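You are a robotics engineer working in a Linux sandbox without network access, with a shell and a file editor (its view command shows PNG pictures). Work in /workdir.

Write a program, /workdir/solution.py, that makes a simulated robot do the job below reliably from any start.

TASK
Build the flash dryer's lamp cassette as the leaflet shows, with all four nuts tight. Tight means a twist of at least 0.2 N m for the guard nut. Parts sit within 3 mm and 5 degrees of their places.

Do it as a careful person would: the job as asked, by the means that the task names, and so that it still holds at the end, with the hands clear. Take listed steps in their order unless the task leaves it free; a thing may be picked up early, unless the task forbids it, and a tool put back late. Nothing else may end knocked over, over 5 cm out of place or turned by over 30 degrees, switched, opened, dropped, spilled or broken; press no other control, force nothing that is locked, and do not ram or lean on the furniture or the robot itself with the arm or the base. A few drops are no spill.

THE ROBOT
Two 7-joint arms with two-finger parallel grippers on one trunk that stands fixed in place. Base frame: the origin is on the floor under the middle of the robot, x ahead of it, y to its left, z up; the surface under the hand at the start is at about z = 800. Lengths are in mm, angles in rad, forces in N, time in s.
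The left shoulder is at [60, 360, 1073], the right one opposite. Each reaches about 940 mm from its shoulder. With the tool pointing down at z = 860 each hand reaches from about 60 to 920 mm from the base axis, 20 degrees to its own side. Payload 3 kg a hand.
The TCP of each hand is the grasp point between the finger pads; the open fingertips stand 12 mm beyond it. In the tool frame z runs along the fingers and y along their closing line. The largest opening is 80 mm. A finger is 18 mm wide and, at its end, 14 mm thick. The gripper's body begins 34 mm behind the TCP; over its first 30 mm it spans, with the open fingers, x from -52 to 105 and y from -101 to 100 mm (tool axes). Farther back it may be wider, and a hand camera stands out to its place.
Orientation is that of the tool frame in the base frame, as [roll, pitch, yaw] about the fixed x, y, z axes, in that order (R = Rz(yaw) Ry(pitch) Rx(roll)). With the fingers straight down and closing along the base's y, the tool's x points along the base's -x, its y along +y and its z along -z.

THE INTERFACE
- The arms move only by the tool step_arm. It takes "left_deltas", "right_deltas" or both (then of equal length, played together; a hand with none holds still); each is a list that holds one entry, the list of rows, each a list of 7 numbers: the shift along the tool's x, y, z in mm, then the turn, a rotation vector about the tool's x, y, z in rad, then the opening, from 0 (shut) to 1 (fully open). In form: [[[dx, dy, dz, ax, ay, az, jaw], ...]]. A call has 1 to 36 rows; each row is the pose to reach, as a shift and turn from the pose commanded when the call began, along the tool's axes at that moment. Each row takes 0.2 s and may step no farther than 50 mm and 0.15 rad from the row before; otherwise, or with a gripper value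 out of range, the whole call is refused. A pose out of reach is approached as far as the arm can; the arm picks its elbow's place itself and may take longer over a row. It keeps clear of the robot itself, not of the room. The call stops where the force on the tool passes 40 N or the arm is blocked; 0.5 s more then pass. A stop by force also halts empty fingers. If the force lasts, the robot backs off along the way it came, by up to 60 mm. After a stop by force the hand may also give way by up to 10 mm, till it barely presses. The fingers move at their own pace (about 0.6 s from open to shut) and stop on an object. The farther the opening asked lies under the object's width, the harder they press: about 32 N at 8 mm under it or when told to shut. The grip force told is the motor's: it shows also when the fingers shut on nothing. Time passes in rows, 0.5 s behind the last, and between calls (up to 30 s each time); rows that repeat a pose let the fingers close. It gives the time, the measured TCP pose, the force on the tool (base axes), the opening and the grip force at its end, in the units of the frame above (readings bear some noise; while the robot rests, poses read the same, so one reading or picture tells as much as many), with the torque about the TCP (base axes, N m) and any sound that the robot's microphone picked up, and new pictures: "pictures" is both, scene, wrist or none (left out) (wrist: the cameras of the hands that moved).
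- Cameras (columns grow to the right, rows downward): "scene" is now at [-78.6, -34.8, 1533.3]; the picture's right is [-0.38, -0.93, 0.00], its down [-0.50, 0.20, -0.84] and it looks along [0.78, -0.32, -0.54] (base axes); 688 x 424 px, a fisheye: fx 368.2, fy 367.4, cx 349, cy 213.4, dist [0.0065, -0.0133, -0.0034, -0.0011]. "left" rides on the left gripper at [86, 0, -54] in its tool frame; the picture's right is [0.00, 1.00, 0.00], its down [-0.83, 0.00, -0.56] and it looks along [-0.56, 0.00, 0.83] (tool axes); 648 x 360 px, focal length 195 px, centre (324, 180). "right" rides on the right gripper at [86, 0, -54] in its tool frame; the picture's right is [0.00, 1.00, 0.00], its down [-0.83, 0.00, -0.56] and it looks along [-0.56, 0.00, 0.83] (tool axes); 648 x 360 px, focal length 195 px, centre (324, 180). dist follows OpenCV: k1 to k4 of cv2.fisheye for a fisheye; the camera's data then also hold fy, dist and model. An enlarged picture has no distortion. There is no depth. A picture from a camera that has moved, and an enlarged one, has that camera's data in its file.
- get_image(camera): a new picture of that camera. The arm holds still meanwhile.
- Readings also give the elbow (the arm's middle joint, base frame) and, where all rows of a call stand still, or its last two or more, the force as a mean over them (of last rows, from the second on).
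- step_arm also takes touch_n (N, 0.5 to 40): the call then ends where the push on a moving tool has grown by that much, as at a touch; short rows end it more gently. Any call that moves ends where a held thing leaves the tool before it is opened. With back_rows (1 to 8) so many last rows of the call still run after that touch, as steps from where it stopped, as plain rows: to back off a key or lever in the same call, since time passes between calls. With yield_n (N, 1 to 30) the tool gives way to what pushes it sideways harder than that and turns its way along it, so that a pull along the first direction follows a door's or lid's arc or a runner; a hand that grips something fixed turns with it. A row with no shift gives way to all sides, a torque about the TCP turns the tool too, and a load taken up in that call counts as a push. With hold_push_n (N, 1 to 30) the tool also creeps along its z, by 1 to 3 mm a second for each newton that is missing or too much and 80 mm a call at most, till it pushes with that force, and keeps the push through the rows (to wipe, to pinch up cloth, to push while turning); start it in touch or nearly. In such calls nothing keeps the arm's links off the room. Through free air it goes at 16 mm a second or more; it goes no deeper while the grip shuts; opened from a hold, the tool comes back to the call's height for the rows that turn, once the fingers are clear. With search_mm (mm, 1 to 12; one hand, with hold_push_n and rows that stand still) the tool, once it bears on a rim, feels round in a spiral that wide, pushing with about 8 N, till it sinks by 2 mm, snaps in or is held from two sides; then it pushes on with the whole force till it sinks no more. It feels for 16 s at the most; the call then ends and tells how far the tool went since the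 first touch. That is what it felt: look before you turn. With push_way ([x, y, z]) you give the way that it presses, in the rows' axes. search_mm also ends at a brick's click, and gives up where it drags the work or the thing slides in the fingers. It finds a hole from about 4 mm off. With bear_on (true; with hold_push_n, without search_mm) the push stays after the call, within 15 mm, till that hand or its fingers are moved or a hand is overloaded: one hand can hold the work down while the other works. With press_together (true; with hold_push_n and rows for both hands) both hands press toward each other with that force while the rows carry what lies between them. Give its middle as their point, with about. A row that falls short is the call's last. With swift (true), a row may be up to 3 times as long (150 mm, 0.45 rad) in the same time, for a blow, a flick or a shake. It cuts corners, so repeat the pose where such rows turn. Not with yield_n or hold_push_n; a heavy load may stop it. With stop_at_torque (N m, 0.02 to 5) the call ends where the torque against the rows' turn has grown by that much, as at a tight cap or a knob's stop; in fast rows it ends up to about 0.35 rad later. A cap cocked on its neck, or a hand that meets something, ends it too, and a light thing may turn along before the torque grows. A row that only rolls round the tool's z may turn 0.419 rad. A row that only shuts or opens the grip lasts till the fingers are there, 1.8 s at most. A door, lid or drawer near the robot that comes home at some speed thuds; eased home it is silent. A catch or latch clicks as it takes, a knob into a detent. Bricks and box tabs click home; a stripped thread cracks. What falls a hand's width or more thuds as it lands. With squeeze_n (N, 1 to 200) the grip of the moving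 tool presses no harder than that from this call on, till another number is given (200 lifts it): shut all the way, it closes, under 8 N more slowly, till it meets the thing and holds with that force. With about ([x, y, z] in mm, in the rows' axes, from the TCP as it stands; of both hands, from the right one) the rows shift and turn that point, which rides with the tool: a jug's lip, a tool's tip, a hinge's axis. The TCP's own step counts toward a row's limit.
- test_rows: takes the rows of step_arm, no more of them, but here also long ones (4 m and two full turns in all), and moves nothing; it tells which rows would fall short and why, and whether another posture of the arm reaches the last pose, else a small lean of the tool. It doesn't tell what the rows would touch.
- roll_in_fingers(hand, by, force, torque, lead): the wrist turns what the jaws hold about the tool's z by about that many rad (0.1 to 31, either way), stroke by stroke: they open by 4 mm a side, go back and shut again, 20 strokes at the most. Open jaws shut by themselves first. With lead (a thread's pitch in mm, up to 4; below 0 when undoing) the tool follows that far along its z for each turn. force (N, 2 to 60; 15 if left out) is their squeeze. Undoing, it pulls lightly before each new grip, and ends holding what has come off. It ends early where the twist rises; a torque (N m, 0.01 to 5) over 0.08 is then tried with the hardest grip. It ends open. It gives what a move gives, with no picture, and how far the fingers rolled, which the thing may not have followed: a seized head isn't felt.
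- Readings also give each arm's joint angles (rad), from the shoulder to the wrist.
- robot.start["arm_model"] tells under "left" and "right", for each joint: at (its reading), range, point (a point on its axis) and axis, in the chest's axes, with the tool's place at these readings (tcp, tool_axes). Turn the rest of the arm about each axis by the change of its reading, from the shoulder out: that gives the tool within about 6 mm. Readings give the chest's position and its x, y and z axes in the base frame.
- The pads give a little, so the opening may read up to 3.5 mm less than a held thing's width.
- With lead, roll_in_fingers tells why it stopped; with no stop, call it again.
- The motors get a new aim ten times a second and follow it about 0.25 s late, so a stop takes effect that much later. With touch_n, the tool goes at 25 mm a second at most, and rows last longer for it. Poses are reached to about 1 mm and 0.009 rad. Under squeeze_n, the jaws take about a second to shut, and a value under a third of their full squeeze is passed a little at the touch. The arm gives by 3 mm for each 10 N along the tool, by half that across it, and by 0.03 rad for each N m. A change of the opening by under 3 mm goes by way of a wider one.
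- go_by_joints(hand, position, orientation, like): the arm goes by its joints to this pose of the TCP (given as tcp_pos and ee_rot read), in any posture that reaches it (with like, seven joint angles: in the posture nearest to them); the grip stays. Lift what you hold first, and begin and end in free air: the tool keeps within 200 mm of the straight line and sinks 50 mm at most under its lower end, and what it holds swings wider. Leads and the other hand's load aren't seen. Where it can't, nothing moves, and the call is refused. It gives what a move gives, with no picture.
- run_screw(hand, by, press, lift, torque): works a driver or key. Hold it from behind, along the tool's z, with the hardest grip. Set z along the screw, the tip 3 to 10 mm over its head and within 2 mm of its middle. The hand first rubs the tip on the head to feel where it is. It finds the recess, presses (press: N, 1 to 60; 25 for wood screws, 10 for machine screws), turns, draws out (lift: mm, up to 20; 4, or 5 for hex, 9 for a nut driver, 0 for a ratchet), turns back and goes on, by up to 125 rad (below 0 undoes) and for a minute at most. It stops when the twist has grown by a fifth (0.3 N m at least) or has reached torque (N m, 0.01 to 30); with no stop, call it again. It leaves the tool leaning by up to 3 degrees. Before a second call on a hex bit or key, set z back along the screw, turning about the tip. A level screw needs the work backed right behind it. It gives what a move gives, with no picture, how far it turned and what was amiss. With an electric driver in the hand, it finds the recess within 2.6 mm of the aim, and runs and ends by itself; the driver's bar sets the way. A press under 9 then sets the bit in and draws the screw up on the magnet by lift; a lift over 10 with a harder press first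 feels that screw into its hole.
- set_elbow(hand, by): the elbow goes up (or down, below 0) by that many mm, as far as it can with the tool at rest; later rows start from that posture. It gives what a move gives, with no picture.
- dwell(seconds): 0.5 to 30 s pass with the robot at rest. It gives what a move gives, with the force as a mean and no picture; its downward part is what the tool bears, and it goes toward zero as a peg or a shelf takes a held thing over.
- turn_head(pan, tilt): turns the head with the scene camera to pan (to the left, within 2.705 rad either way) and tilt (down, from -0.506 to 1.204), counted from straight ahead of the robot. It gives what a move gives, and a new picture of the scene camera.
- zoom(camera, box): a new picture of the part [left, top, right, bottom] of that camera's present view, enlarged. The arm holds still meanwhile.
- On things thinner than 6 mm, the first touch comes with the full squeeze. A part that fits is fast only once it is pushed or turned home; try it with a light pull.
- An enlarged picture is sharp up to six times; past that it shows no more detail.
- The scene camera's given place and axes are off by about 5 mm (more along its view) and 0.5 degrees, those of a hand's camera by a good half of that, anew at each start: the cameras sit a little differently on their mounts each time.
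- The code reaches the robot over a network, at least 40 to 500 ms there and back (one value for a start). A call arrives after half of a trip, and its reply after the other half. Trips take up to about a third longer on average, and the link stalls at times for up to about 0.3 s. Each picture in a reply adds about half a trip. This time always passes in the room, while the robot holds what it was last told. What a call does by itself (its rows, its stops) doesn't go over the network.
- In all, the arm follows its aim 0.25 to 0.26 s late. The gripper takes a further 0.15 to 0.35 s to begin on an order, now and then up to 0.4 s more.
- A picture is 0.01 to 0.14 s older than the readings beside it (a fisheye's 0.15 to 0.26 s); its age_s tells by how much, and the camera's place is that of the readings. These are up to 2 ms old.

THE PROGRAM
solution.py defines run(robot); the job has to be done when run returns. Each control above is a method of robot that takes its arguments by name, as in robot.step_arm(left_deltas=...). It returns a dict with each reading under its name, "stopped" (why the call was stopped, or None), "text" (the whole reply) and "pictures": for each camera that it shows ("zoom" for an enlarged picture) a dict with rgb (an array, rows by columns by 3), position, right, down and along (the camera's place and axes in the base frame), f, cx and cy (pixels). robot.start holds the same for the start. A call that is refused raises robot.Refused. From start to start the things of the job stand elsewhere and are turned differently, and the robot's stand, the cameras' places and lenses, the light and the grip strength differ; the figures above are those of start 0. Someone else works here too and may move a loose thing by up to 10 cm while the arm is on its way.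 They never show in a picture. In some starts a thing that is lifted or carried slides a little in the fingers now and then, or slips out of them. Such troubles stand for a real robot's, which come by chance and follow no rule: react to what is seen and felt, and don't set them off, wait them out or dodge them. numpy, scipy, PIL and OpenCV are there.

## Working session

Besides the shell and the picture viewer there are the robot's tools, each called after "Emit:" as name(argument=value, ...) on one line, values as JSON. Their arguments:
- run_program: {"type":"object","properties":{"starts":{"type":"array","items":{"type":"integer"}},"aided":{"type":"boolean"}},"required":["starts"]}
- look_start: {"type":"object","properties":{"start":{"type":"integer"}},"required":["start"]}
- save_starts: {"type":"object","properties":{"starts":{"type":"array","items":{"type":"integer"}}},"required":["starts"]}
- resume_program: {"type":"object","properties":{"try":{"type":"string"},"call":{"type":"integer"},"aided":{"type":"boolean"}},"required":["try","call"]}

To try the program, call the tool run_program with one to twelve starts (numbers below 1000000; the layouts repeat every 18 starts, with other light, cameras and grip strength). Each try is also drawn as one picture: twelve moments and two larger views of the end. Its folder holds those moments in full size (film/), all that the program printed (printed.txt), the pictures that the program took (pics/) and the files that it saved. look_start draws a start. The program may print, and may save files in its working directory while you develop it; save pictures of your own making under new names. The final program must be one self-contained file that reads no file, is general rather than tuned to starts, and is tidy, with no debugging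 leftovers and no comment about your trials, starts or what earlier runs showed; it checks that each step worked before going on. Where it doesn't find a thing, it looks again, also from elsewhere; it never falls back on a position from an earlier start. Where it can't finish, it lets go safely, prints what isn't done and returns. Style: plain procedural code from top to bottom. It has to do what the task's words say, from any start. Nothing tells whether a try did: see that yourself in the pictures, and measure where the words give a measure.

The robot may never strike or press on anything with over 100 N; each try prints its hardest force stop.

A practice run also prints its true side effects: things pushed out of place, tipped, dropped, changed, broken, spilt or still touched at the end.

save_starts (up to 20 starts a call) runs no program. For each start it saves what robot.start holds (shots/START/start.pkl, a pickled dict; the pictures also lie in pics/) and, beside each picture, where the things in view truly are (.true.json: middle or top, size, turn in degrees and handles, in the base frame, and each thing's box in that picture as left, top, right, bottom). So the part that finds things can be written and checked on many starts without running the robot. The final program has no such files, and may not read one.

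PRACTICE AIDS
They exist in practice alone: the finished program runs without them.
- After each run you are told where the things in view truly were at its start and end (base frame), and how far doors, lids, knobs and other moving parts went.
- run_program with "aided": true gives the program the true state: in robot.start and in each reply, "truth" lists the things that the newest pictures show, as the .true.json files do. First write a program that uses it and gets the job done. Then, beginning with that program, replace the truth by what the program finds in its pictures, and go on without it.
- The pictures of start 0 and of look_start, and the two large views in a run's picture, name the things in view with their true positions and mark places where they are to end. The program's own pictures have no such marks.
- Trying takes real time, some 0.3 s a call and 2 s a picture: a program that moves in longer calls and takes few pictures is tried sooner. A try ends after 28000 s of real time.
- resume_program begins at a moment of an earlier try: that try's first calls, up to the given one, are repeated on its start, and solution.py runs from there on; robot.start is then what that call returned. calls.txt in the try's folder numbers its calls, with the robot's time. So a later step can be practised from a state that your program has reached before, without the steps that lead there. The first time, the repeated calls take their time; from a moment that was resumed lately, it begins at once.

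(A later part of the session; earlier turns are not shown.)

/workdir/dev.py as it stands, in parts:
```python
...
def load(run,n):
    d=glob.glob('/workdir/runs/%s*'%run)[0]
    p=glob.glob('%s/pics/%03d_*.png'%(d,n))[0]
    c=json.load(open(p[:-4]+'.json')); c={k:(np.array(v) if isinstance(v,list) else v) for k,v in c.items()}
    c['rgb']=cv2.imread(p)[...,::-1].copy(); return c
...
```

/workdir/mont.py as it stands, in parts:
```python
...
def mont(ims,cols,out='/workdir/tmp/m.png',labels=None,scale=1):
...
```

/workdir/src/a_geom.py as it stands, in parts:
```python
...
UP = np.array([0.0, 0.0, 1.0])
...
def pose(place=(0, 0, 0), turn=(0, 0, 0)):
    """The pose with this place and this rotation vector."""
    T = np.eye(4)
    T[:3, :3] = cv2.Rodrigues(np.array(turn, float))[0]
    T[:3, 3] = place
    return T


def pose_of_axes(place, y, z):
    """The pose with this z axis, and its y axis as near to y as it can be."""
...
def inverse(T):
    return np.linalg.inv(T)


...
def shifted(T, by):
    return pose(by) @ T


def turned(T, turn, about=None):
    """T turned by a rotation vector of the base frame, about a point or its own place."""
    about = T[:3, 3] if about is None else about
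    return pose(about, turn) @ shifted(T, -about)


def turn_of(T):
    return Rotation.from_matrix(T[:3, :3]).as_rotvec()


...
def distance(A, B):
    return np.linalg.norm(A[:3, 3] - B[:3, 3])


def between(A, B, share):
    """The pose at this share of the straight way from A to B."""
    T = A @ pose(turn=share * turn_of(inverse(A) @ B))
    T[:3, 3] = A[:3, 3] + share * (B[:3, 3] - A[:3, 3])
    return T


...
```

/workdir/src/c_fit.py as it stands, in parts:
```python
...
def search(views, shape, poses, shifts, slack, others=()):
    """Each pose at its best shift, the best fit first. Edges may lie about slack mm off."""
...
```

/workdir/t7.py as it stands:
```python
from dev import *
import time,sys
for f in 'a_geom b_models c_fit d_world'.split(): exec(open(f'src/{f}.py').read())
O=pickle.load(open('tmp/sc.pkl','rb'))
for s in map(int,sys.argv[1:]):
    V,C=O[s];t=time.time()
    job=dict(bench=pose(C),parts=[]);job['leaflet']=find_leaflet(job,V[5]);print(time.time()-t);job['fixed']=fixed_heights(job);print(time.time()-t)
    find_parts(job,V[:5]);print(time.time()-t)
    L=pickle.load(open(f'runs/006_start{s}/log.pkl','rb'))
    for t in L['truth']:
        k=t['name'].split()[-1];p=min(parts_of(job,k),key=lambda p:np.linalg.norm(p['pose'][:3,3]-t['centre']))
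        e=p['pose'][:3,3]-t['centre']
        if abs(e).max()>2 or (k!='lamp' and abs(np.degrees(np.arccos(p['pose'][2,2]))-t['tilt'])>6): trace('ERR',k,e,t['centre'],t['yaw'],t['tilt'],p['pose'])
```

View /workdir/start0/pics/000_scene.png

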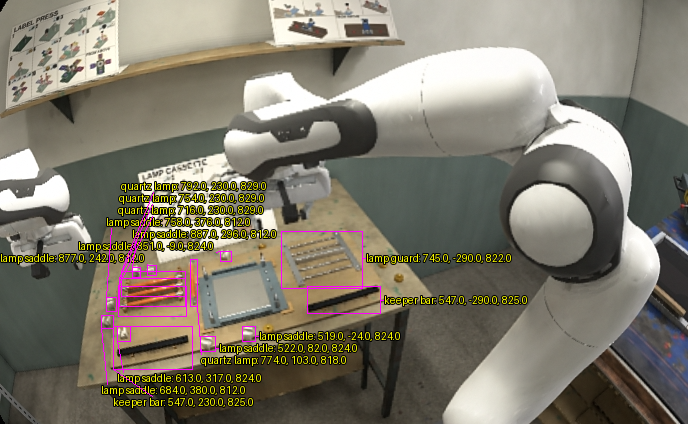

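```bash
cd /workdir && cat solution.py | tail -120 && cat t4.py mont.py && ls runs runs/006_start2 runs/006_start2/pics tmp shots/0 shots/0/pics
```

```text
    x = unit(np.cross(y, z))
    T = np.eye(4)
    T[:3] = np.column_stack([x, np.cross(z, x), z, place])
    return T


def unit(v):
    v = np.asarray(v, float)
    return v / np.maximum(np.linalg.norm(v, axis=-1, keepdims=True), 1e-9)


def inverse(T):
    return np.linalg.inv(T)


def carry(T, points):
    return np.asarray(points, float) @ T[:3, :3].T + T[:3, 3]


def shifted(T, by):
    return pose(by) @ T


def turn_of(T):
    return Rotation.from_matrix(T[:3, :3]).as_rotvec()


def yaw_of(T):
    return np.arctan2(T[1, 0], T[0, 0])


def angle_between(a, b):
    return np.arccos(np.clip(unit(a) @ unit(b), -1, 1))


def distance(A, B):
    return np.linalg.norm(A[:3, 3] - B[:3, 3])


def between(A, B, share):
    """The pose at this share of the straight way from A to B."""
    T = A @ pose(turn=share * turn_of(inverse(A) @ B))
    T[:3, 3] = A[:3, 3] + share * (B[:3, 3] - A[:3, 3])
    return T


# ---------------------------------------------------------------- models

def block(x, y, z):
    """A box, given by its span along each axis."""
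    return np.sort(np.array([x, y, z], float), axis=1).T


def span(middle, width):
    return middle - width / 2, middle + width / 2


def rod(start, end, radius):
    return np.array(start, float), np.array(end, float), radius


def loop(corners):
    corners = np.array(corners, float)
    return list(zip(corners, np.roll(corners, -1, axis=0)))


def prism_lines(corners, along):
    corners = np.array(corners, float)
    return loop(corners) + loop(corners + along) + [(c, c + along) for c in corners]


def block_lines(box):
    (x0, y0, z0), (x1, y1, z1) = box
    return prism_lines([(x0, y0, z0), (x1, y0, z0), (x1, y1, z0), (x0, y1, z0)], (0, 0, z1 - z0))


def ring(middle, axis, radius, count=24):
    axes = pose_of_axes(middle, np.roll(axis, 1), axis)
    a = np.arange(count) * 2 * np.pi / count
    return carry(axes, radius * np.column_stack([np.cos(a), np.sin(a), 0 * a]))


def along_lines(lines, step):
    """Points spread along the lines, and the line's direction at each."""
    points, ways = [np.zeros((0, 3))], [np.zeros((0, 3))]
    for a, b in lines:
        count = max(1, round(np.linalg.norm(b - a) / step))
        points.append(a + np.outer((np.arange(count) + 0.5) / count, b - a))
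        ways.append(np.tile(unit(b - a), (count, 1)))
    return np.vstack(points), np.vstack(ways)


def model(lines=(), blocks=(), rods=(), step=1.5):
    """Sharp edges to look for, and solids that hide edges and stand in the hand's way."""
    points, ways = along_lines(lines, step)
    return dict(points=points, ways=ways, blocks=list(blocks), rods=list(rods), step=step)
import pickle
def tool(p,yaw=0,tilt=0,roll=0): return pose(p,(0,0,yaw*DEG))@pose(turn=(0,np.pi,0))@pose(turn=(0,tilt*DEG,0))@pose(turn=(roll*DEG,0,0))
def fish(c,P):
    d=(np.array(P,float)-c['position'])@np.column_stack([c['right'],c['down'],c['along']])
    K=np.array([[c['f'],0,c['cx']],[0,c['fy'],c['cy']],[0,0,1]])
    return cv2.fisheye.distortPoints((d[:,:2]/d[:,2:])[None],K,np.array(c['dist']))[0]
def run(robot):
    L={'scene':[],'left':[],'right':[],'start':{k:v for k,v in robot.start.items() if k!='pictures'}}
    def go(h,T):
        return robot.go_by_joints(hand=h,position=T[:3,3].tolist(),orientation=Rotation.from_matrix(T[:3,:3]).as_euler('xyz').tolist())
    go('right',tool([380,-640,1080]));go('left',tool([380,640,1080]))
    r=robot.turn_head(pan=-0.05,tilt=0.76); c=r['pictures']['scene']; L['whole']=c; L['truth']=r['truth']
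    C=np.mean([t['centre'] for t in r['truth'] if t['name']=='keeper bar'],0)+(128,0,-5); L['C']=C
    for P,s in [(C+(0,y,0),45) for y in (420,210,0,-210,-420)]+[(C+(330,40,100),80)]:
        u,v=fish(c,[P])[0]; L['scene'].append(robot.zoom(camera='scene',box=[int(u-s),int(v-s),int(u+s),int(v+s)])['pictures']['zoom'])
    for h,sg in (('left',1),('right',-1)):
        for off,yaw,tilt,roll in [((10,20*sg,160),0,0,0),((0,20*sg,150),100,0,0),((-10,20*sg,150),170 if h=='right' else 140,-20,0),((-60,20*sg,150),-30,15,0)]:
            try:
                go(h,tool(C+off,yaw,tilt,roll)); r=robot.dwell(seconds=0.5)
                z=robot.zoom(camera=h,box=[144,20,504,250])['pictures']['zoom']
                L[h].append(({k:v for k,v in r.items() if k.startswith(h)},z))
            except robot.Refused as e: print(h,off,e)
        go(h,tool([380,640*sg,1080]))
    pickle.dump(L,open('log.pkl','wb'))
from dev import *
exec(open('src/a_geom.py').read()); exec(open('src/c_fit.py').read())
src=open('t_dims.py').read(); exec(src[src.index('def build'):src.index('keys=')])
d={'px': 104, 'py': 114, 'rx': 78, 'ry': 72, 'rz': 0.0, 'sx': 88, 'sy': 88, 'tp': 38, 'tl': 11.81, 'tw': 3.34, 'th': 8.3, 'hr': 6.98, 'hh': 24.24, 'sh': 49.43, 'sr': 3.0, 'ra': 96, 'rb': 104, 'rl': 70, 'rh': 11.17, 'tr': 2.12, 'ch': 2.0, 'ty': 88}
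CAS=model(*build(d),step=3)
ims=[];OUT={}
for s in (2,4,5,13):
    L=pickle.load(open(f'runs/006_start{s}/log.pkl','rb'));V=[mkview(z) for z in L['scene']];T=pose(L['C'])
    cams=lambda x:[dict(v,pose=v['pose']@pose(x[:3],x[3:6]),f=v['f']*(1+x[6])) for v in V]
    x=adjust(lambda x:[(v,CAS,T) for v in cams(x)[1:4]],[5,5,8,.01,.01,.01,.005],[20,15,10,7,5,3,2,1.5,1])
    V=cams(x);print(s,L['C'],x[:3],x[3:6]/DEG,x[6]*100,agreement(V[1:4],CAS,T));OUT[s]=(V,L['C'])
    if s in(4,13):
        X,Y=np.meshgrid(np.arange(330,-230,-.8),np.arange(560,-560,-.8),indexing='ij');P=np.dstack([X,Y,0*X-8])+L['C'];im=np.zeros(X.shape+(3,),np.uint8)
        for v in V[::-1]:
            uv=project(v,P);ok=((uv>0)&(uv<687)).all(-1);im[ok]=sample(v['rgb'],uv)[...,::-1][ok]
        for k in range(-500,501,100): cv2.putText(im,str(k),(int((560-k)/.8),12),0,.4,(0,255,255));im[::6,int((560-k)/.8)]=(0,255,255)
        for k in range(-200,301,100): cv2.putText(im,str(k),(0,int((330-k)/.8)),0,.4,(0,255,255));im[int((330-k)/.8),::6]=(0,255,255)
        ims.append(im)
for V,_ in OUT.values():
    for v in V: v['slopes'].clear()
pickle.dump(OUT,open('tmp/sc.pkl','wb'))
mont(ims[:1],1); cv2.imwrite('tmp/m2.png',np.hstack([OUT[13][0][5]['rgb'][...,::-1],cv2.resize(OUT[13][0][4]['rgb'][290:550,200:380,::-1],(476,688),interpolation=cv2.INTER_CUBIC)]))
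import sys,cv2,numpy as np,glob
def mont(ims,cols,out='/workdir/tmp/m.png',labels=None,scale=1):
    if scale!=1: ims=[cv2.resize(i,None,fx=scale,fy=scale,interpolation=cv2.INTER_AREA if scale<1 else cv2.INTER_CUBIC) for i in ims]
    H=max(i.shape[0] for i in ims); W=max(i.shape[1] for i in ims)
    rows=(len(ims)+cols-1)//cols
    M=np.zeros((rows*H,cols*W,3),np.uint8)
    for k,i in enumerate(ims):
        y,x=k//cols*H,k%cols*W
        M[y:y+i.shape[0],x:x+i.shape[1]]=i
        if labels: cv2.putText(M,str(labels[k]),(x+3,y+13),0,0.45,(0,255,255),1)
    cv2.imwrite(out,M)
if __name__=='__main__':
    d=glob.glob('/workdir/runs/%s*'%sys.argv[1])[0]
    ns=sys.argv[4:]
    mont([cv2.imread(glob.glob('%s/pics/%03d_*.png'%(d,int(n)))[0]) for n in ns],int(sys.argv[2]),labels=ns,scale=float(sys.argv[3]))
runs:
002_start1
003_start0
004_start0
005_start0
006_start13
006_start2
006_start4
006_start5

runs/006_start2:
calls.txt
film
film.png
log.pkl
pics
printed.txt
solution.py

runs/006_start2/pics:
000_left.json
000_left.png
000_right.json
000_right.png
000_scene.json
000_scene.png
003_scene.json
003_scene.png
004_zoom.json
004_zoom.png
005_zoom.json
005_zoom.png
006_zoom.json
006_zoom.png
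007_zoom.json
007_zoom.png
008_zoom.json
008_zoom.png
009_zoom.json
009_zoom.png
013_zoom.json
013_zoom.png
017_zoom.json
017_zoom.png
022_zoom.json
022_zoom.png
027_zoom.json
027_zoom.png
031_zoom.json
031_zoom.png
035_zoom.json
035_zoom.png
039_zoom.json
039_zoom.png

shots/0:
pics
start.pkl

shots/0/pics:
000_left.json
000_left.png
000_left.true.json
000_right.json
000_right.png
000_right.true.json
000_scene.json
000_scene.png
000_scene.true.json

tmp:
X.pkl
m.png
m2.png
sc.pkl
```

```bash
cd /workdir && python3 mont.py 006_start4 3 0.62 4 5 6 7 8 9
```

```text
(no output)
```

View /workdir/tmp/m.png

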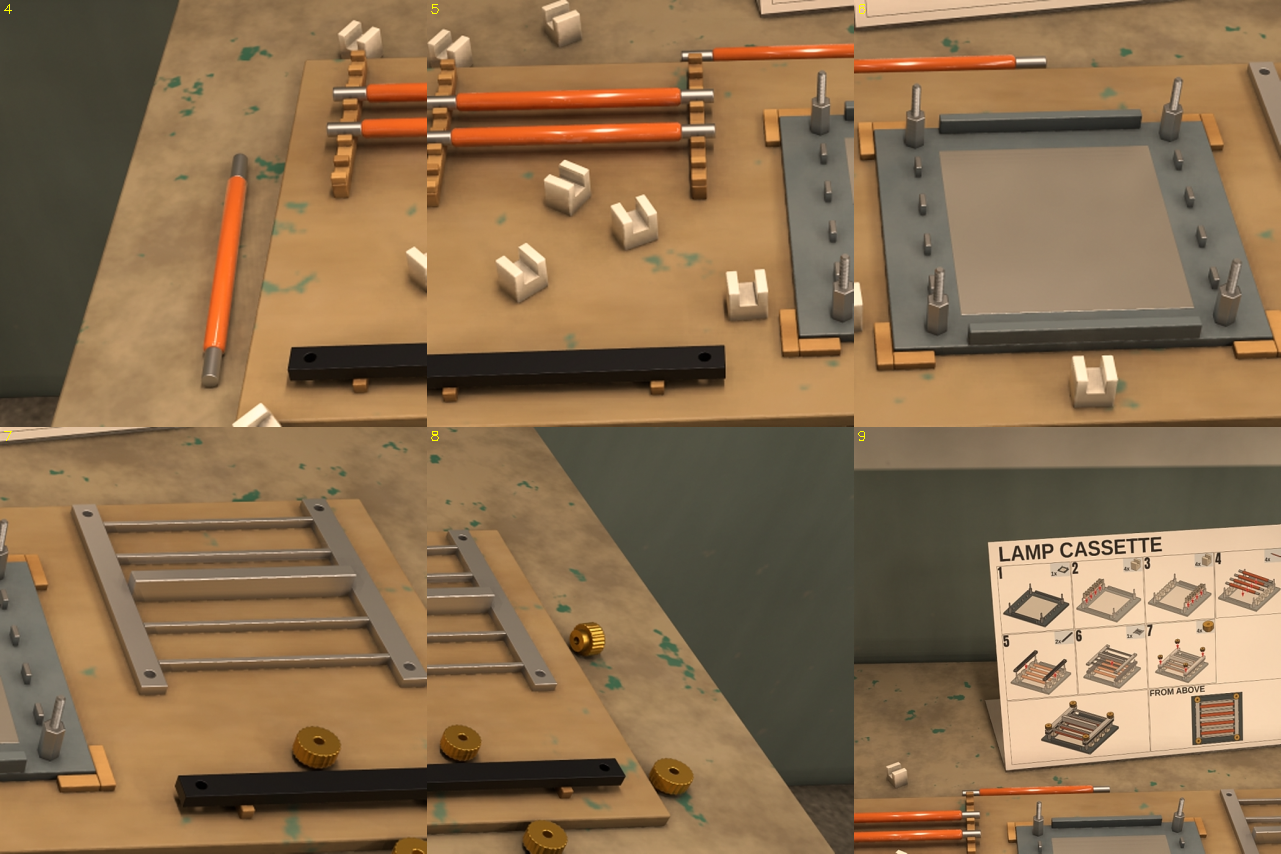

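```bash
cd /workdir && cat > t8.py <<'E'
import json,numpy as np
def need(p,S):
    r=np.hypot(p[0]-60,p[1]-S)
    for t in range(0,70):
        a=np.radians(t);z=np.array([np.sin(a),-np.cos(a)]);d=np.array([r,p[2]+5-1073])-207*z
        par=d@z;perp=np.sqrt(d@d-par**2)
        if np.hypot(perp-88,par)<714: return t
    return 99
for s in range(18):
    T=json.load(open(f'shots/{s}/pics/000_scene.true.json'))
    T=T if isinstance(T,list) else T.get('things',T)
    o=[]
    for t in T:
        p=t['centre'];n=min(need(p,360),need(p,-360))
        if n>18: o.append('%s(%d,%d y%d t%d):%d'%(t['name'].split()[-1],p[0],p[1],t['yaw'],t['tilt'],n))
    print(s,len(T),*o)
E
python3 t8.py; grep -h -i -E "stop|block" runs/00[345]*/printed.txt | cut -c1-200 | head; cat runs/005*/calls.txt | head -8 | cut -c1-200
```

```text
0 16 saddle(851,-9 y154 t0):21
1 16 saddle(876,-14 y116 t0):32
2 16 saddle(876,9 y129 t0):32
3 16
4 16 saddle(905,91 y-59 t0):32
5 16 saddle(881,-83 y160 t90):23
6 16
7 16 saddle(886,-57 y90 t90):29 saddle(872,-3 y36 t0):33
8 16 saddle(923,121 y146 t0):39
9 16 saddle(881,58 y-79 t90):26
10 16
11 16
12 16 saddle(903,175 y36 t0):21 saddle(879,-16 y-93 t0):32 lamp(957,309 y-60 t137):43
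13 16
14 16
15 16
16 16 saddle(852,-5 y76 t0):22 saddle(881,55 y-132 t90):27 lamp(950,244 y109 t0):42
17 16
dict_keys(['stopped', 'text', 't', 'left_tcp_pos', 'left_ee_rot', 'left_contact_force', 'left_wrist_torque', 'left_finger_gap', 'left_gripper_force', 'left_joint angles', 'left_elbow', 'right_tcp_pos'
1 1.9 s go_by_joints
2 3.3 s turn_head
3 7.2 s go_by_joints
4 7.4 s zoom
5 10.5 s go_by_joints
6 10.7 s zoom
7 13.9 s go_by_joints
8 14.1 s zoom
```

```bash
cd /workdir && cat > src/e_arm.py <<'E'


# ---------------------------------------------------------------- moving the arms

SIDES = dict(left=1, right=-1)
DOWN = pose(turn=(0, np.pi, 0))
MOUNT = pose_of_axes((86.2, 0, -54), (-0.8273, 0, -0.5617), (-0.5617, 0, 0.8273))
WIDEST, SHUT = 80.0, 0.0


def tool_pose(place, yaw=0.0, lean=(0, 0, 0)):
    """The tool pointing down with this yaw, then leaning by a level rotation vector."""
    return pose(place, lean) @ pose(turn=yaw * UP) @ DOWN


def call(job, control, **arguments):
    """Use one of the robot's controls and keep the readings."""
    reply = getattr(job["robot"], control)(**arguments)
    job["readings"].update(reply)
    trace('call', control, reply.get('t'), reply.get('stopped'))
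    return reply


def tool_as_read(job, hand):
    turn = Rotation.from_euler("xyz", job["readings"][hand + "_ee_rot"]).as_rotvec()
    return pose(job["readings"][hand + "_tcp_pos"], turn)


def tool_now(job, hand):
    """The tool's pose, in the terms in which its camera's pose is given."""
    offset = job["offsets"][hand]
    return shifted(turned(tool_as_read(job, hand), offset[3:]), offset[:3])


def steps(A, B, stride=40.0):
    """The rows of the straight way from A to B."""
    count = int(max(distance(A, B) / stride, np.linalg.norm(turn_of(inverse(A) @ B)) / 0.12)) + 1
    return [between(A, B, k / count) for k in range(1, count + 1)]


def rows_of(start, poses, opening):
    rows = [inverse(start) @ T for T in poses]
    return [[[*map(float, T[:3, 3]), *map(float, turn_of(T)), opening / WIDEST] for T in rows]]


def follow(job, hand, poses, opening=None, **options):
    """Move the tool through the poses, a row each. Tells whether it got through unstopped."""
    if opening is not None:
        job["openings"][hand] = opening
    while poses:
        start = tool_now(job, hand)
        far = [np.linalg.norm(turn_of(inverse(start) @ T)) > 2.9 for T in poses[:36]] + [True]
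        now, poses = poses[:far.index(True)], poses[far.index(True):]
        rows = rows_of(start, now, job["openings"][hand])
        if call(job, "step_arm", **{hand + "_deltas": rows}, **options)["stopped"]:
            return False
    return True


def move(job, hand, T, opening=None, stride=40.0, **options):
    return follow(job, hand, steps(tool_now(job, hand), T, stride) + [T], opening, **options)
E
cat > x1.py <<'E'

import pickle,time
LOG=open('log.txt','w')
def fmt(a):
    if isinstance(a,np.ndarray) and a.shape==(4,4):
        return '<%.1f %.1f %.1f y%.1f t%.1f>'%(*a[:3,3],np.degrees(np.arctan2(a[1,0],a[0,0])),np.degrees(np.arccos(np.clip(a[2,2],-1,1))))
    if isinstance(a,(float,np.floating)): return '%.2f'%a
    if isinstance(a,(tuple,list,np.ndarray)): return '('+' '.join(fmt(x) for x in a)+')'
    return str(a)
def trace(*a):
    if a[0]!='call' or a[3]: print(*[fmt(x) for x in a],file=LOG,flush=True)
def camtool(c):
    return pose_of_axes(c['position'],c['down'],c['along'])@inverse(MOUNT)
def run(robot):
    job=dict(robot=robot,readings=dict(robot.start),offsets=dict(left=np.zeros(6),right=np.zeros(6)),openings=dict(left=80,right=80))
    def go(h,T): return call(job,'go_by_joints',hand=h,position=T[:3,3].tolist(),orientation=Rotation.from_matrix(T[:3,:3]).as_euler('xyz').tolist())
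    go('left',tool_pose([380,640,1080]))
    rng=np.random.default_rng(1);h='right'
    t0=time.time()
    for k in range(8):
        p=np.array([rng.uniform(600,760),rng.uniform(-250,-50),900]);T=tool_pose(p,rng.uniform(-.5,2.5),(0,-rng.choice([0,.3]),0))
        E=[]
        for up in (80,25,8,2,2,2,2,0):
            move(job,h,shifted(T,up*UP),30,**({'touch_n':4} if up==0 else {}));N=tool_now(job,h);E.append(N[:3,3]-p-up*UP)
            if up==8 or up==0:
                c=call(job,'get_image',camera=h)['pictures'][h];X=camtool(c)
                trace('  bias',X[:3,3]-N[:3,3],turn_of(X@inverse(N))*1000,'roterr',turn_of(N@inverse(T))*1000)
        trace(T,*E,job['readings']['right_elbow'])
    trace(c['position'].tolist() if hasattr(c['position'],'tolist') else c['position'],str(c['along']),str(job['readings']['right_tcp_pos']),str(job['readings']['right_ee_rot']),time.time()-t0)
E
cat src/a_geom.py src/e_arm.py x1.py > solution.py
```

```text
(no output)
```

Emit:
run_program(starts=[0], aided=true)

```text
start 0: the program crashed; ended at 13 s after 11 calls; force stops 0; side effects: none; picture: runs/007_start0/film.png
truly, at the start (base frame, mm): lamp saddle middle [613.0, 317.0, 824.0], turned 0.0 degrees; lamp saddle middle [877.0, 242.0, 812.0], turned -93.0 degrees; lamp saddle middle [519.0, -24.0, 824.0], turned -120.0 degrees; lamp saddle middle [851.0, -9.0, 824.0], turned 154.0 degrees; lamp saddle middle [522.0, 82.0, 824.0], turned 53.0 degrees; lamp saddle middle [684.0, 380.0, 812.0], turned -10.0 degrees; lamp saddle middle [887.0, 296.0, 812.0], turned -88.0 degrees; lamp saddle middle [758.0, 376.0, 812.0], turned 96.0 degrees; quartz lamp middle [716.0, 230.0, 829.0], turned -90.0 degrees; quartz lamp middle [754.0, 230.0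, 829.0], turned -90.0 degrees; quartz lamp middle [792.0, 230.0, 829.0], turned -90.0 degrees; quartz lamp middle [774.0, 103.0, 818.0], turned 180.0 degrees; keeper bar middle [547.0, 230.0, 825.0], turned -90.0 degrees; keeper bar middle [547.0, -290.0, 825.0], turned -90.0 degrees; lamp guard middle [745.0, -290.0, 822.0], turned -90.0 degrees; guard nut middle [866.0, -134.0, 811.0], turned -68.0 degrees
truly, at the end (base frame, mm): lamp saddle middle [613.0, 317.0, 824.0], turned 0.0 degrees; lamp saddle middle [877.0, 242.0, 812.0], turned -93.0 degrees; lamp saddle middle [519.0, -24.0, 824.0], turned -120.0 degrees; lamp saddle middle [851.0, -9.0, 824.0], turned 154.0 degrees; lamp saddle middle [522.0, 82.0, 824.0], turned 53.0 degrees; lamp saddle middle [684.0, 380.0, 812.0], turned -10.0 degrees; lamp saddle middle [887.0, 296.0, 812.0], turned -88.0 degrees; lamp saddle middle [758.0, 376.0, 812.0], turned 96.0 degrees; quartz lamp middle [716.0, 230.0, 829.0], turned -90.0 degrees; quartz lamp middle [754.0, 230.0, 829.0], turned -90.0 degrees; quartz lamp middle [792.0, 230.0, 829.0], turned -90.0 degrees; quartz lamp middle [774.0, 103.0, 818.0], turned 180.0 degrees; keeper bar middle [547.0, 230.0, 825.0], turned -90.0 degrees; keeper bar middle [547.0, -290.0, 825.0], turned -90.0 degrees; lamp guard middle [745.0, -290.0, 822.0], turned -90.0 degrees; guard nut middle [866.0, -134.0, 811.0], turned -68.0 degrees
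Traceback (most recent call last):
  File "solution.py", line 252, in run
    trace(T,*E,job['readings']['right_elbow'])
    ~~~~~^^^^^^^^^^^^^^^^^^^^^^^^^^^^^^^^^^^^^
  File "solution.py", line 235, in trace
    if a[0]!='call' or a[3]: print(*[fmt(x) for x in a],file=LOG,flush=True)
       ^^^^^^^^^^^^
ValueError: The truth value of an array with more than one element is ambiguous. Use a.any() or a.all()
```

```bash
cd /workdir; cat $(ls -d runs/* | tail -1)/log.txt
```

```text
  bias (-0.52 -0.62 -0.07) (-0.09 0.72 0.65) roterr (-2.82 4.51 -0.88)
  bias (-0.71 -0.73 0.16) (1.00 0.36 1.28) roterr (-4.73 4.64 -0.47)
```

```bash
cd /workdir && sed -i "s/if a\[0\]!='call' or a\[3\]/if str(a[0])!='call' or a[3]/" x1.py && cat src/a_geom.py src/e_arm.py x1.py > solution.py
```

```text
(no output)
```

Emit:
run_program(starts=[0], aided=true)

```text
start 0: the program ran to its end; ended at 103 s after 81 calls; force stops 0; side effects: none; picture: runs/008_start0/film.png
truly, at the start (base frame, mm): lamp saddle middle [613.0, 317.0, 824.0], turned 0.0 degrees; lamp saddle middle [877.0, 242.0, 812.0], turned -93.0 degrees; lamp saddle middle [519.0, -24.0, 824.0], turned -120.0 degrees; lamp saddle middle [851.0, -9.0, 824.0], turned 154.0 degrees; lamp saddle middle [522.0, 82.0, 824.0], turned 53.0 degrees; lamp saddle middle [684.0, 380.0, 812.0], turned -10.0 degrees; lamp saddle middle [887.0, 296.0, 812.0], turned -88.0 degrees; lamp saddle middle [758.0, 376.0, 812.0], turned 96.0 degrees; quartz lamp middle [716.0, 230.0, 829.0], turned -90.0 degrees; quartz lamp middle [754.0, 230.0, 829.0], turned -90.0 degrees; quartz lamp middle [792.0, 230.0, 829.0], turned -90.0 degrees; quartz lamp middle [774.0, 103.0, 818.0], turned 180.0 degrees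; keeper bar middle [547.0, 230.0, 825.0], turned -90.0 degrees; keeper bar middle [547.0, -290.0, 825.0], turned -90.0 degrees; lamp guard middle [745.0, -290.0, 822.0], turned -90.0 degrees; guard nut middle [866.0, -134.0, 811.0], turned -68.0 degrees
truly, at the end (base frame, mm): lamp saddle middle [613.0, 317.0, 824.0], turned 0.0 degrees; lamp saddle middle [877.0, 242.0, 812.0], turned -93.0 degrees; lamp saddle middle [519.0, -24.0, 824.0], turned -120.0 degrees; lamp saddle middle [851.0, -9.0, 824.0], turned 154.0 degrees; lamp saddle middle [522.0, 82.0, 824.0], turned 53.0 degrees; lamp saddle middle [684.0, 380.0, 812.0], turned -10.0 degrees; lamp saddle middle [887.0, 296.0, 812.0], turned -88.0 degrees; lamp saddle middle [758.0, 376.0, 812.0], turned 96.0 degrees; quartz lamp middle [716.0, 230.0, 829.0], turned -90.0 degrees; quartz lamp middle [754.0, 230.0, 829.0], turned -90.0 degrees; quartz lamp middle [792.0, 230.0, 829.0], turned -90.0 degrees; quartz lamp middle [774.0, 103.0, 818.0], turned 180.0 degrees; keeper bar middle [547.0, 230.0, 825.0], turned -90.0 degrees; keeper bar middle [547.0, -290.0, 825.0], turned -90.0 degrees; lamp guard middle [745.0, -290.0, 822.0], turned -90.0 degrees; guard nut middle [866.0, -134.0, 811.0], turned -68.0 degrees
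```

```bash
cd /workdir; cat $(ls -d runs/* | tail -1)/log.txt
```

```text
  bias (-0.70 -0.19 0.04) (-0.17 -0.44 0.95) roterr (-1.12 1.38 -0.30)
  bias (-0.99 -0.48 0.34) (-0.04 0.47 1.38) roterr (2.99 -7.94 -1.81)
<681.9 -59.9 900.0 y176.0 t162.8> (-0.79 -0.59 -0.90) (1.11 0.81 -0.30) (-0.59 -0.49 1.10) (0.91 0.31 -0.30) (-0.59 -0.39 0.10) (-0.09 0.31 0.00) (-0.09 0.31 0.10) (0.51 -0.59 0.00) (272.20 -266.30 1303.40)
  bias (-1.17 -0.43 0.25) (0.88 1.48 0.91) roterr (0.42 0.80 3.93)
  bias (-1.38 -0.83 0.14) (1.72 2.15 0.83) roterr (-0.50 0.41 3.93)
<649.9 -165.3 900.0 y-67.3 t162.8> (-0.39 -0.87 -0.30) (0.21 1.03 0.10) (0.01 0.23 -0.20) (0.41 0.13 0.20) (0.41 0.13 0.20) (0.41 0.13 0.10) (-0.89 -0.67 0.30) (0.51 0.03 0.10) (253.60 -341.40 1335.70)
  bias (-0.91 -0.48 -0.16) (0.07 -1.02 0.66) roterr (1.41 1.06 -4.85)
  bias (-0.68 -0.65 0.18) (0.59 0.48 1.09) roterr (0.57 -0.75 -4.85)
<665.5 -140.1 900.0 y155.1 t162.8> (-0.57 -0.32 -0.60) (-0.07 0.18 -0.90) (-0.37 -0.82 -0.80) (-0.27 0.38 1.20) (1.13 0.18 0.30) (-0.77 -0.52 0.40) (-0.27 0.58 0.40) (0.73 0.38 0.20) (248.40 -286.30 1326.00)
  bias (-0.80 -0.88 0.13) (1.19 1.23 1.45) roterr (-6.35 3.58 -6.70)
  bias (-0.93 -0.37 0.08) (1.47 0.49 2.65) roterr (1.47 1.68 1.66)
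<686.1 -184.1 900.0 y-73.8 t162.8> (0.20 -0.45 0.20) (-0.60 1.05 -1.00) (-0.00 -0.45 0.10) (-0.00 -0.85 1.20) (0.20 0.25 -0.80) (-0.70 0.65 0.40) (0.20 0.75 0.00) (0.60 -1.05 -0.40) (273.70 -347.60 1320.60)
  bias (-0.94 -0.30 -0.17) (0.59 0.76 0.46) roterr (0.59 -0.06 0.28)
  bias (-0.64 -0.38 -0.17) (0.61 -1.24 0.49) roterr (0.78 1.93 0.28)
<648.5 -159.3 900.0 y174.4 t180.0> (-0.11 -0.50 0.20) (1.19 0.10 0.60) (-0.91 0.20 -0.70) (0.59 -0.10 -0.10) (-0.91 -0.60 0.00) (-0.31 0.00 0.00) (-0.31 0.10 0.10) (0.49 -0.30 -0.10) (264.80 -313.30 1324.50)
  bias (-1.07 -0.48 0.31) (0.61 1.39 1.42) roterr (5.56 -2.64 -0.51)
  bias (-0.74 -0.70 0.32) (0.31 1.05 1.22) roterr (3.51 -8.10 -0.51)
<632.6 -197.5 900.0 y-79.7 t180.0> (-0.45 1.34 0.50) (0.65 -0.46 0.40) (0.15 -0.96 0.50) (-0.05 0.84 0.10) (-0.25 0.84 -1.10) (-0.65 -0.16 0.20) (0.15 -0.76 -1.00) (-0.25 0.64 0.20) (253.90 -345.20 1336.10)
  bias (-0.87 -0.86 0.36) (1.42 1.26 1.94) roterr (6.87 4.76 -7.58)
  bias (-1.00 -0.78 0.41) (0.95 1.72 1.70) roterr (0.39 -5.51 3.89)
<644.9 -153.0 900.0 y-41.4 t162.8> (0.63 0.26 -0.10) (-0.27 0.16 0.70) (-0.47 -0.54 -0.10) (-0.17 0.36 0.90) (0.63 -0.24 -0.60) (-0.07 0.06 -0.50) (-0.17 -0.54 -0.20) (-0.47 -0.34 -0.30) (252.90 -338.60 1335.30)
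  bias (-0.93 -0.60 -0.23) (1.29 -0.59 2.15) roterr (-0.31 2.31 -1.23)
  bias (-1.09 -0.48 -0.11) (0.68 0.60 1.70) roterr (8.38 -1.98 7.75)
<716.0 -141.8 900.0 y-160.2 t162.8> (0.93 0.95 -1.70) (-0.57 -0.15 1.40) (0.33 0.65 1.80) (-0.37 -0.25 -0.50) (0.83 -0.55 -0.30) (-0.27 -0.15 -0.30) (0.23 0.45 -0.60) (-0.07 -0.75 0.70) (283.00 -297.60 1302.00)
(621.20 -172.10 927.70) [ 0.7511  0.1952 -0.6306] [715.9, -142.5, 900.7] [-3.049, 0.288, -2.791] 69.31
```

```bash
cd /workdir
python3 t7.py 4 | grep -E "nut|lamp"; python3 - <<'E'
import json
for s in range(18):
    T=json.load(open(f'/workdir/shots/{s}/pics/000_scene.true.json'))
    T=T if isinstance(T,list) else T.get('things',T)
    print(s,[(t['centre'],t['tilt'],t.get('size')) for t in T if 'nut' in t['name']])
E
```

```text
seed lamp 0.95 0.85 253 0.62 <791.9 79.1 829.0 y89.9 t0.0>
seed lamp 0.94 0.87 252 0.62 <753.9 79.1 829.0 y90.0 t0.0>
seed lamp 0.89 0.91 192 0.52 <652.1 235.1 806.6 y3.2 t0.1>
seed lamp 0.88 0.50 251 0.46 <850.7 -97.8 817.5 y89.6 t0.0>
seed nut 0.98 0.92 96 0.74 <499.6 -471.2 808.3 y-0.0 t2.2>
seed nut 0.98 0.92 178 0.83 <582.6 -437.0 820.2 y-0.1 t1.9>
seed nut 0.97 0.73 113 0.84 <702.7 -583.4 813.2 y11.9 t91.2>
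seed nut 0.96 0.93 88 0.84 <554.3 -586.2 808.2 y-0.0 t1.3>
ERR lamp (-16.31 0.20 11.50) (867.00 -98.00 806.00) 91.00 0 <850.7 -97.8 817.5 y89.6 t0.0>
0 [([866.0, -134.0, 811.0], 23, [27.0, 27.0, 16.0])]
1 [([495.0, -316.0, 808.0], 0, [27.0, 27.0, 16.0])]
2 [([585.0, -128.0, 820.0], 0, [27.0, 27.0, 16.0]), ([543.0, -238.0, 812.0], 90, [27.0, 27.0, 16.0])]
3 [([524.0, -94.0, 820.0], 0, [27.0, 27.0, 16.0])]
4 [([583.0, -438.0, 820.0], 0, [27.0, 27.0, 16.0])]
5 [([872.0, -234.0, 812.0], 90, [27.0, 27.0, 16.0])]
6 [([825.0, -24.0, 820.0], 0, [27.0, 27.0, 16.0])]
7 [([496.0, -265.0, 808.0], 0, [27.0, 27.0, 16.0])]
8 [([694.0, -286.0, 820.0], 0, [27.0, 27.0, 16.0])]
9 [([847.0, -261.0, 820.0], 0, [27.0, 27.0, 16.0])]
10 [([518.0, 4.0, 820.0], 0, [27.0, 27.0, 16.0])]
11 [([619.0, -189.0, 820.0], 0, [27.0, 27.0, 16.0])]
12 [([621.0, -457.0, 808.0], 0, [27.0, 27.0, 16.0])]
13 [([686.0, -430.0, 812.0], 57, [27.0, 27.0, 16.0])]
14 [([537.0, -386.0, 808.0], 0, [27.0, 27.0, 16.0])]
15 [([500.0, -132.0, 808.0], 0, [27.0, 27.0, 16.0])]
16 [([497.0, 21.0, 808.0], 0, [27.0, 27.0, 16.0])]
17 [([821.0, -285.0, 820.0], 0, [27.0, 27.0, 16.0])]
```

```bash
cd /workdir && python3 - <<'E'
s=open('x1.py').read()
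open('xhead.py','w').write(s[:s.index("    go('left',tool_pose")])
E
cat > x2.py <<'E'
    go('left',tool_pose([380,640,1080]))
    h='right';R=job['readings'];job['offsets'][h][:3]=0
    def st(*a): trace(*a,tool_now(job,h),R[h+'_contact_force'],R[h+'_wrist_torque'],R[h+'_finger_gap'],R[h+'_gripper_force'],R['t'])
    def bias():
        X=camtool(call(job,'get_image',camera=h)['pictures'][h]);job['offsets'][h][:3]=X[:3,3]-tool_as_read(job,h)[:3,3];trace(job['offsets'][h])
    P=tool_pose((582.7,-437.6,825.5))
    move(job,h,shifted(P,100*UP),40);move(job,h,shifted(P,30*UP));bias();move(job,h,P,touch_n=5);st('down')
    follow(job,h,[P],0);st('shut')
    move(job,h,shifted(P,110*UP))
    call(job,'zoom',camera=h,box=[270,64,378,124])
    move(job,h,tool_pose((480,-200,1150),np.pi/2,(0,-.7,0)));st('show')
    c=call(job,'turn_head',pan=-.3,tilt=.6)['pictures']['scene']
    d=(tool_now(job,h)[:3,3]-c['position'])@np.column_stack([c['right'],c['down'],c['along']]);u,v=(d[:2]/d[2]*c['f']+(c['cx'],c['cy'])).astype(int).tolist()
    call(job,'zoom',camera='scene',box=[u-25,v-25,u+25,v+25])
    S=tool_pose((587,-268,820+49.4+8+5.5))
    move(job,h,shifted(S,60*UP));move(job,h,shifted(S,10*UP));bias();move(job,h,shifted(S,3*UP));st('over')
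    call(job,'zoom',camera=h,box=[270,74,378,134])
    move(job,h,shifted(S,-6*UP),touch_n=3);st('touch');trace(R['text'][:300])
    call(job,'zoom',camera=h,box=[270,74,378,134])
    for k in range(3):
        T=tool_now(job,h);follow(job,h,[T@pose(turn=(0,0,.2*i)) for i in (1,2,3)],hold_push_n=3);st('turn')
    for k in range(7):
        r=call(job,'roll_in_fingers',hand=h,by=6.3 if k<2 else 31,torque=.3,lead=1);st('roll');trace(r['text'][:260].replace('\n',' '),'...',r['text'][-200:].replace('\n',' '))
        call(job,'zoom',camera=h,box=[243,59,405,149])
E
cat src/a_geom.py src/e_arm.py xhead.py x2.py > solution.py
```

```text
(no output)
```

Emit:
run_program(starts=[4], aided=true)

```text
start 4: the program ran to its end; ended at 313 s after 35 calls; force stops 0; side effects: none; picture: runs/009_start4/film.png
truly, at the start (base frame, mm): lamp saddle middle [602.0, -35.0, 824.0], turned -177.0 degrees; lamp saddle middle [905.0, 91.0, 812.0], turned -59.0 degrees; lamp saddle middle [871.0, 171.0, 812.0], turned 150.0 degrees; lamp saddle middle [627.0, 103.0, 824.0], turned 40.0 degrees; lamp saddle middle [502.0, 191.0, 818.0], turned 123.0 degrees; lamp saddle middle [536.0, -179.0, 824.0], turned 179.0 degrees; lamp saddle middle [705.0, 78.0, 824.0], turned -123.0 degrees; lamp saddle middle [670.0, 34.0, 824.0], turned -155.0 degrees; quartz lamp middle [652.0, 236.0, 807.0], turned 3.0 degrees; quartz lamp middle [754.0, 80.0, 829.0], turned -90.0 degrees; quartz lamp middle [792.0, 80.0, 829.0], turned -90.0 degrees; quartz lamp middle [867.0, -98.0, 806.0], turned 91.0 degrees; keeper bar middle [547.0, 80.0, 825.0], turned -90.0 degrees; keeper bar middle [547.0, -440.0, 825.0], turned -90.0 degrees; lamp guard middle [745.0, -440.0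, 822.0], turned -90.0 degrees; guard nut middle [583.0, -438.0, 820.0], turned -1.0 degrees
truly, at the end (base frame, mm): lamp saddle middle [602.0, -35.0, 824.0], turned -177.0 degrees; lamp saddle middle [905.0, 91.0, 812.0], turned -59.0 degrees; lamp saddle middle [871.0, 171.0, 812.0], turned 150.0 degrees; lamp saddle middle [627.0, 103.0, 824.0], turned 40.0 degrees; lamp saddle middle [501.0, 191.0, 818.0], turned 123.0 degrees; lamp saddle middle [536.0, -179.0, 824.0], turned 179.0 degrees; lamp saddle middle [705.0, 78.0, 824.0], turned -123.0 degrees; lamp saddle middle [670.0, 34.0, 824.0], turned -155.0 degrees; quartz lamp middle [652.0, 236.0, 807.0], turned 3.0 degrees; quartz lamp middle [754.0, 80.0, 829.0], turned -90.0 degrees; quartz lamp middle [792.0, 80.0, 829.0], turned -90.0 degrees; quartz lamp middle [867.0, -98.0, 806.0], turned 91.0 degrees; keeper bar middle [547.0, 80.0, 825.0], turned -90.0 degrees; keeper bar middle [547.0, -440.0, 825.0], turned -90.0 degrees; lamp guard middle [745.0, -440.0, 822.0], turned -90.0 degrees; guard nut middle [586.0, -269.0, 870.0], turned -15.0 degrees
```

```bash
cd /workdir; cat $(ls -d runs/* | tail -1)/log.txt; ls $(ls -d runs/* | tail -1)/pics | grep png | tr '\n' ' '
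```

```text
(1.08 -0.15 0.02 0.00 0.00 0.00)
down <582.3 -438.7 824.3 y180.0 t180.0> (0.00 -0.20 0.50) (-0.02 -0.02 0.00) 39.90 0.10 8.80
shut <582.8 -437.3 826.6 y180.0 t180.0> (-0.20 0.80 -0.10) (0.03 0.01 0.02) 26.40 38.40 10.30
show <478.4 -199.5 1148.2 y-90.1 t139.8> (0.00 -0.10 -0.10) (0.00 -0.04 -0.03) 26.40 38.10 16.20
(1.01 -0.13 0.34 0.00 0.00 0.00)
over <587.2 -268.1 886.3 y179.5 t179.9> (-0.30 -0.20 -1.00) (0.02 0.00 -0.01) 26.40 37.90 25.10
call step_arm 26.70 stopped in row 1 (right hand): the force on the tool changed by as much as was asked; the commanded pose now lies on the row's line, as far along as the tool got
touch <588.1 -268.4 885.2 y179.6 t179.9> (0.00 -0.30 0.30) (0.02 -0.04 0.01) 26.40 37.70 26.70
t: 26.7
left_tcp_pos: [380.6, 639.8, 1080.5]
left_ee_rot: [3.141, -0.005, 3.14]
left_contact_force: [0.8, -0.1, 0.6]
left_wrist_torque: [0.03, -0.03, -0.02]
left_finger_gap: 80.2
left_gripper_force: 0.0
left_joint angles: [-0.04, -0.464, -0.62, 2.429, -0.297, 1.121, -0.475]
left_elbow: [-21.4, 404.2
turn <588.0 -268.1 883.0 y145.1 t179.9> (-0.10 -0.40 2.70) (0.00 0.05 -0.02) 26.40 38.00 28.40
turn <588.3 -267.9 882.9 y110.9 t179.9> (0.30 -0.70 2.60) (0.02 0.05 0.02) 26.40 37.70 29.90
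turn <588.8 -267.5 883.0 y76.2 t179.9> (3.00 0.20 1.90) (-0.05 0.04 -0.03) 26.40 38.00 31.20
roll <588.4 -268.5 881.6 y-104.8 t179.7> (0.50 0.60 -0.40) (-0.02 -0.02 -0.02) 41.70 0.00 69.10
t: 69.1 left_tcp_pos: [380.7, 639.8, 1080.5] left_ee_rot: [3.141, -0.005, 3.14] left_contact_force: [-0.1, -0.6, 0.0] left_mean force: [-0.07, -0.12, 0.0] left_wrist_torque: [0.0, 0.01, 0.02] left_finger_gap: 80.2 left_gripper_force: 0.2 left_joint angles: [-0 ... ight_elbow: [223.4, -356.5, 1361.0] chest position: [-0.0, 0.1, 1073.1] chest axes: [[1.0, 0.0, 0.0], [0.0, 1.0, 0.0], [0.0, 0.0, 1.0]] head pan, tilt: [-0.302, 0.602] fingers rolled: 6.301 strokes: 4
roll <588.4 -268.3 881.2 y-106.1 t179.2> (-0.50 1.00 1.00) (-0.03 0.00 0.00) 41.70 0.00 99.50
t: 99.5 left_tcp_pos: [380.7, 639.8, 1080.5] left_ee_rot: [3.141, -0.005, 3.14] left_contact_force: [0.0, 0.1, -0.3] left_mean force: [-0.08, -0.15, 0.0] left_wrist_torque: [0.02, 0.0, -0.01] left_finger_gap: 80.2 left_gripper_force: 0.1 left_joint angles: [-0 ... ight_elbow: [217.8, -357.3, 1359.0] chest position: [-0.0, 0.1, 1073.1] chest axes: [[1.0, 0.0, 0.0], [0.0, 1.0, 0.0], [0.0, 0.0, 1.0]] head pan, tilt: [-0.302, 0.602] fingers rolled: 6.301 strokes: 4
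roll <588.5 -268.1 878.6 y82.9 t179.2> (1.30 0.40 -0.60) (-0.01 0.04 -0.02) 41.70 0.10 166.50
t: 166.5 left_tcp_pos: [380.7, 639.8, 1080.5] left_ee_rot: [3.141, -0.005, 3.14] left_contact_force: [-0.7, 0.1, 1.0] left_mean force: [0.07, -0.14, 0.13] left_wrist_torque: [0.0, -0.02, 0.01] left_finger_gap: 80.2 left_gripper_force: 0.0 left_joint angles: [- ... ght_elbow: [215.2, -317.5, 1357.7] chest position: [-0.0, 0.1, 1073.1] chest axes: [[1.0, 0.0, 0.0], [0.0, 1.0, 0.0], [0.0, 0.0, 1.0]] head pan, tilt: [-0.302, 0.602] fingers rolled: 18.675 strokes: 7
call roll_in_fingers 224.70 the twist at the wrist rose to the torque asked for
roll <587.6 -268.7 877.5 y-128.5 t179.5> (0.70 -0.40 -0.40) (-0.01 -0.03 0.01) 41.70 0.00 224.70
t: 224.7 left_tcp_pos: [380.7, 639.8, 1080.5] left_ee_rot: [3.141, -0.005, 3.14] left_contact_force: [-0.9, -0.1, 1.0] left_mean force: [0.29, 0.07, -0.05] left_wrist_torque: [0.0, 0.01, -0.01] left_finger_gap: 80.2 left_gripper_force: 0.1 left_joint angles: [ ... 1, 1073.1] chest axes: [[1.0, 0.0, 0.0], [0.0, 1.0, 0.0], [0.0, 0.0, 1.0]] head pan, tilt: [-0.302, 0.602] fingers rolled: 7.802 strokes: 6 stopped: the twist at the wrist rose to the torque asked for
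call roll_in_fingers 237.80 the twist at the wrist rose to the torque asked for
roll <587.6 -268.6 877.4 y-133.6 t179.5> (-0.10 0.70 -0.20) (0.00 0.02 -0.01) 38.60 0.00 237.80
t: 237.8 left_tcp_pos: [380.7, 639.8, 1080.5] left_ee_rot: [3.141, -0.005, 3.14] left_contact_force: [-0.1, -0.4, 0.8] left_mean force: [0.2, 0.15, -0.13] left_wrist_torque: [-0.01, -0.03, 0.01] left_finger_gap: 80.2 left_gripper_force: 0.0 left_joint angles:  ... 1, 1073.1] chest axes: [[1.0, 0.0, 0.0], [0.0, 1.0, 0.0], [0.0, 0.0, 1.0]] head pan, tilt: [-0.302, 0.602] fingers rolled: 0.017 strokes: 2 stopped: the twist at the wrist rose to the torque asked for
call roll_in_fingers 271.20 the twist at the wrist rose to the torque asked for
roll <587.0 -268.4 878.1 y141.4 t179.4> (0.30 -0.50 -1.00) (0.01 -0.05 0.03) 39.90 0.10 271.20
t: 271.2 left_tcp_pos: [380.7, 639.8, 1080.5] left_ee_rot: [3.141, -0.005, 3.14] left_contact_force: [-0.2, 0.5, 0.4] left_mean force: [-0.02, 0.22, 0.04] left_wrist_torque: [0.01, -0.02, 0.05] left_finger_gap: 80.2 left_gripper_force: 0.1 left_joint angles: [ ... 1, 1073.1] chest axes: [[1.0, 0.0, 0.0], [0.0, 1.0, 0.0], [0.0, 0.0, 1.0]] head pan, tilt: [-0.302, 0.602] fingers rolled: 4.555 strokes: 4 stopped: the twist at the wrist rose to the torque asked for
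call roll_in_fingers 312.00 the twist at the wrist rose to the torque asked for
roll <587.1 -268.8 878.8 y87.8 t180.0> (-0.10 -0.20 0.50) (0.00 -0.03 0.02) 39.60 0.00 312.00
t: 312.0 left_tcp_pos: [380.7, 639.8, 1080.5] left_ee_rot: [3.141, -0.005, 3.14] left_contact_force: [0.4, -0.1, -0.4] left_mean force: [-0.17, -0.05, -0.11] left_wrist_torque: [0.03, 0.02, 0.01] left_finger_gap: 80.2 left_gripper_force: 0.1 left_joint angles: ... 1, 1073.1] chest axes: [[1.0, 0.0, 0.0], [0.0, 1.0, 0.0], [0.0, 0.0, 1.0]] head pan, tilt: [-0.302, 0.602] fingers rolled: 4.032 strokes: 5 stopped: the twist at the wrist rose to the torque asked for
000_left.png 000_right.png 000_scene.png 005_right.png 010_zoom.png 012_scene.png 013_zoom.png 017_right.png 019_zoom.png 021_zoom.png 028_zoom.png 031_zoom.png 034_zoom.png 037_zoom.png 040_zoom.png 043_zoom.png 046_zoom.png 
```

```bash
cd /workdir && python3 - <<'E'
from dev import *
L=lambda n:load('009',n)['rgb'][...,::-1]
mont([L(10),cv2.resize(L(13),(360,360)),L(19),L(28),L(37),L(46)],2,scale=.85)
E
tail -c 600 runs/009*/printed.txt
```

```text
(no output)
```

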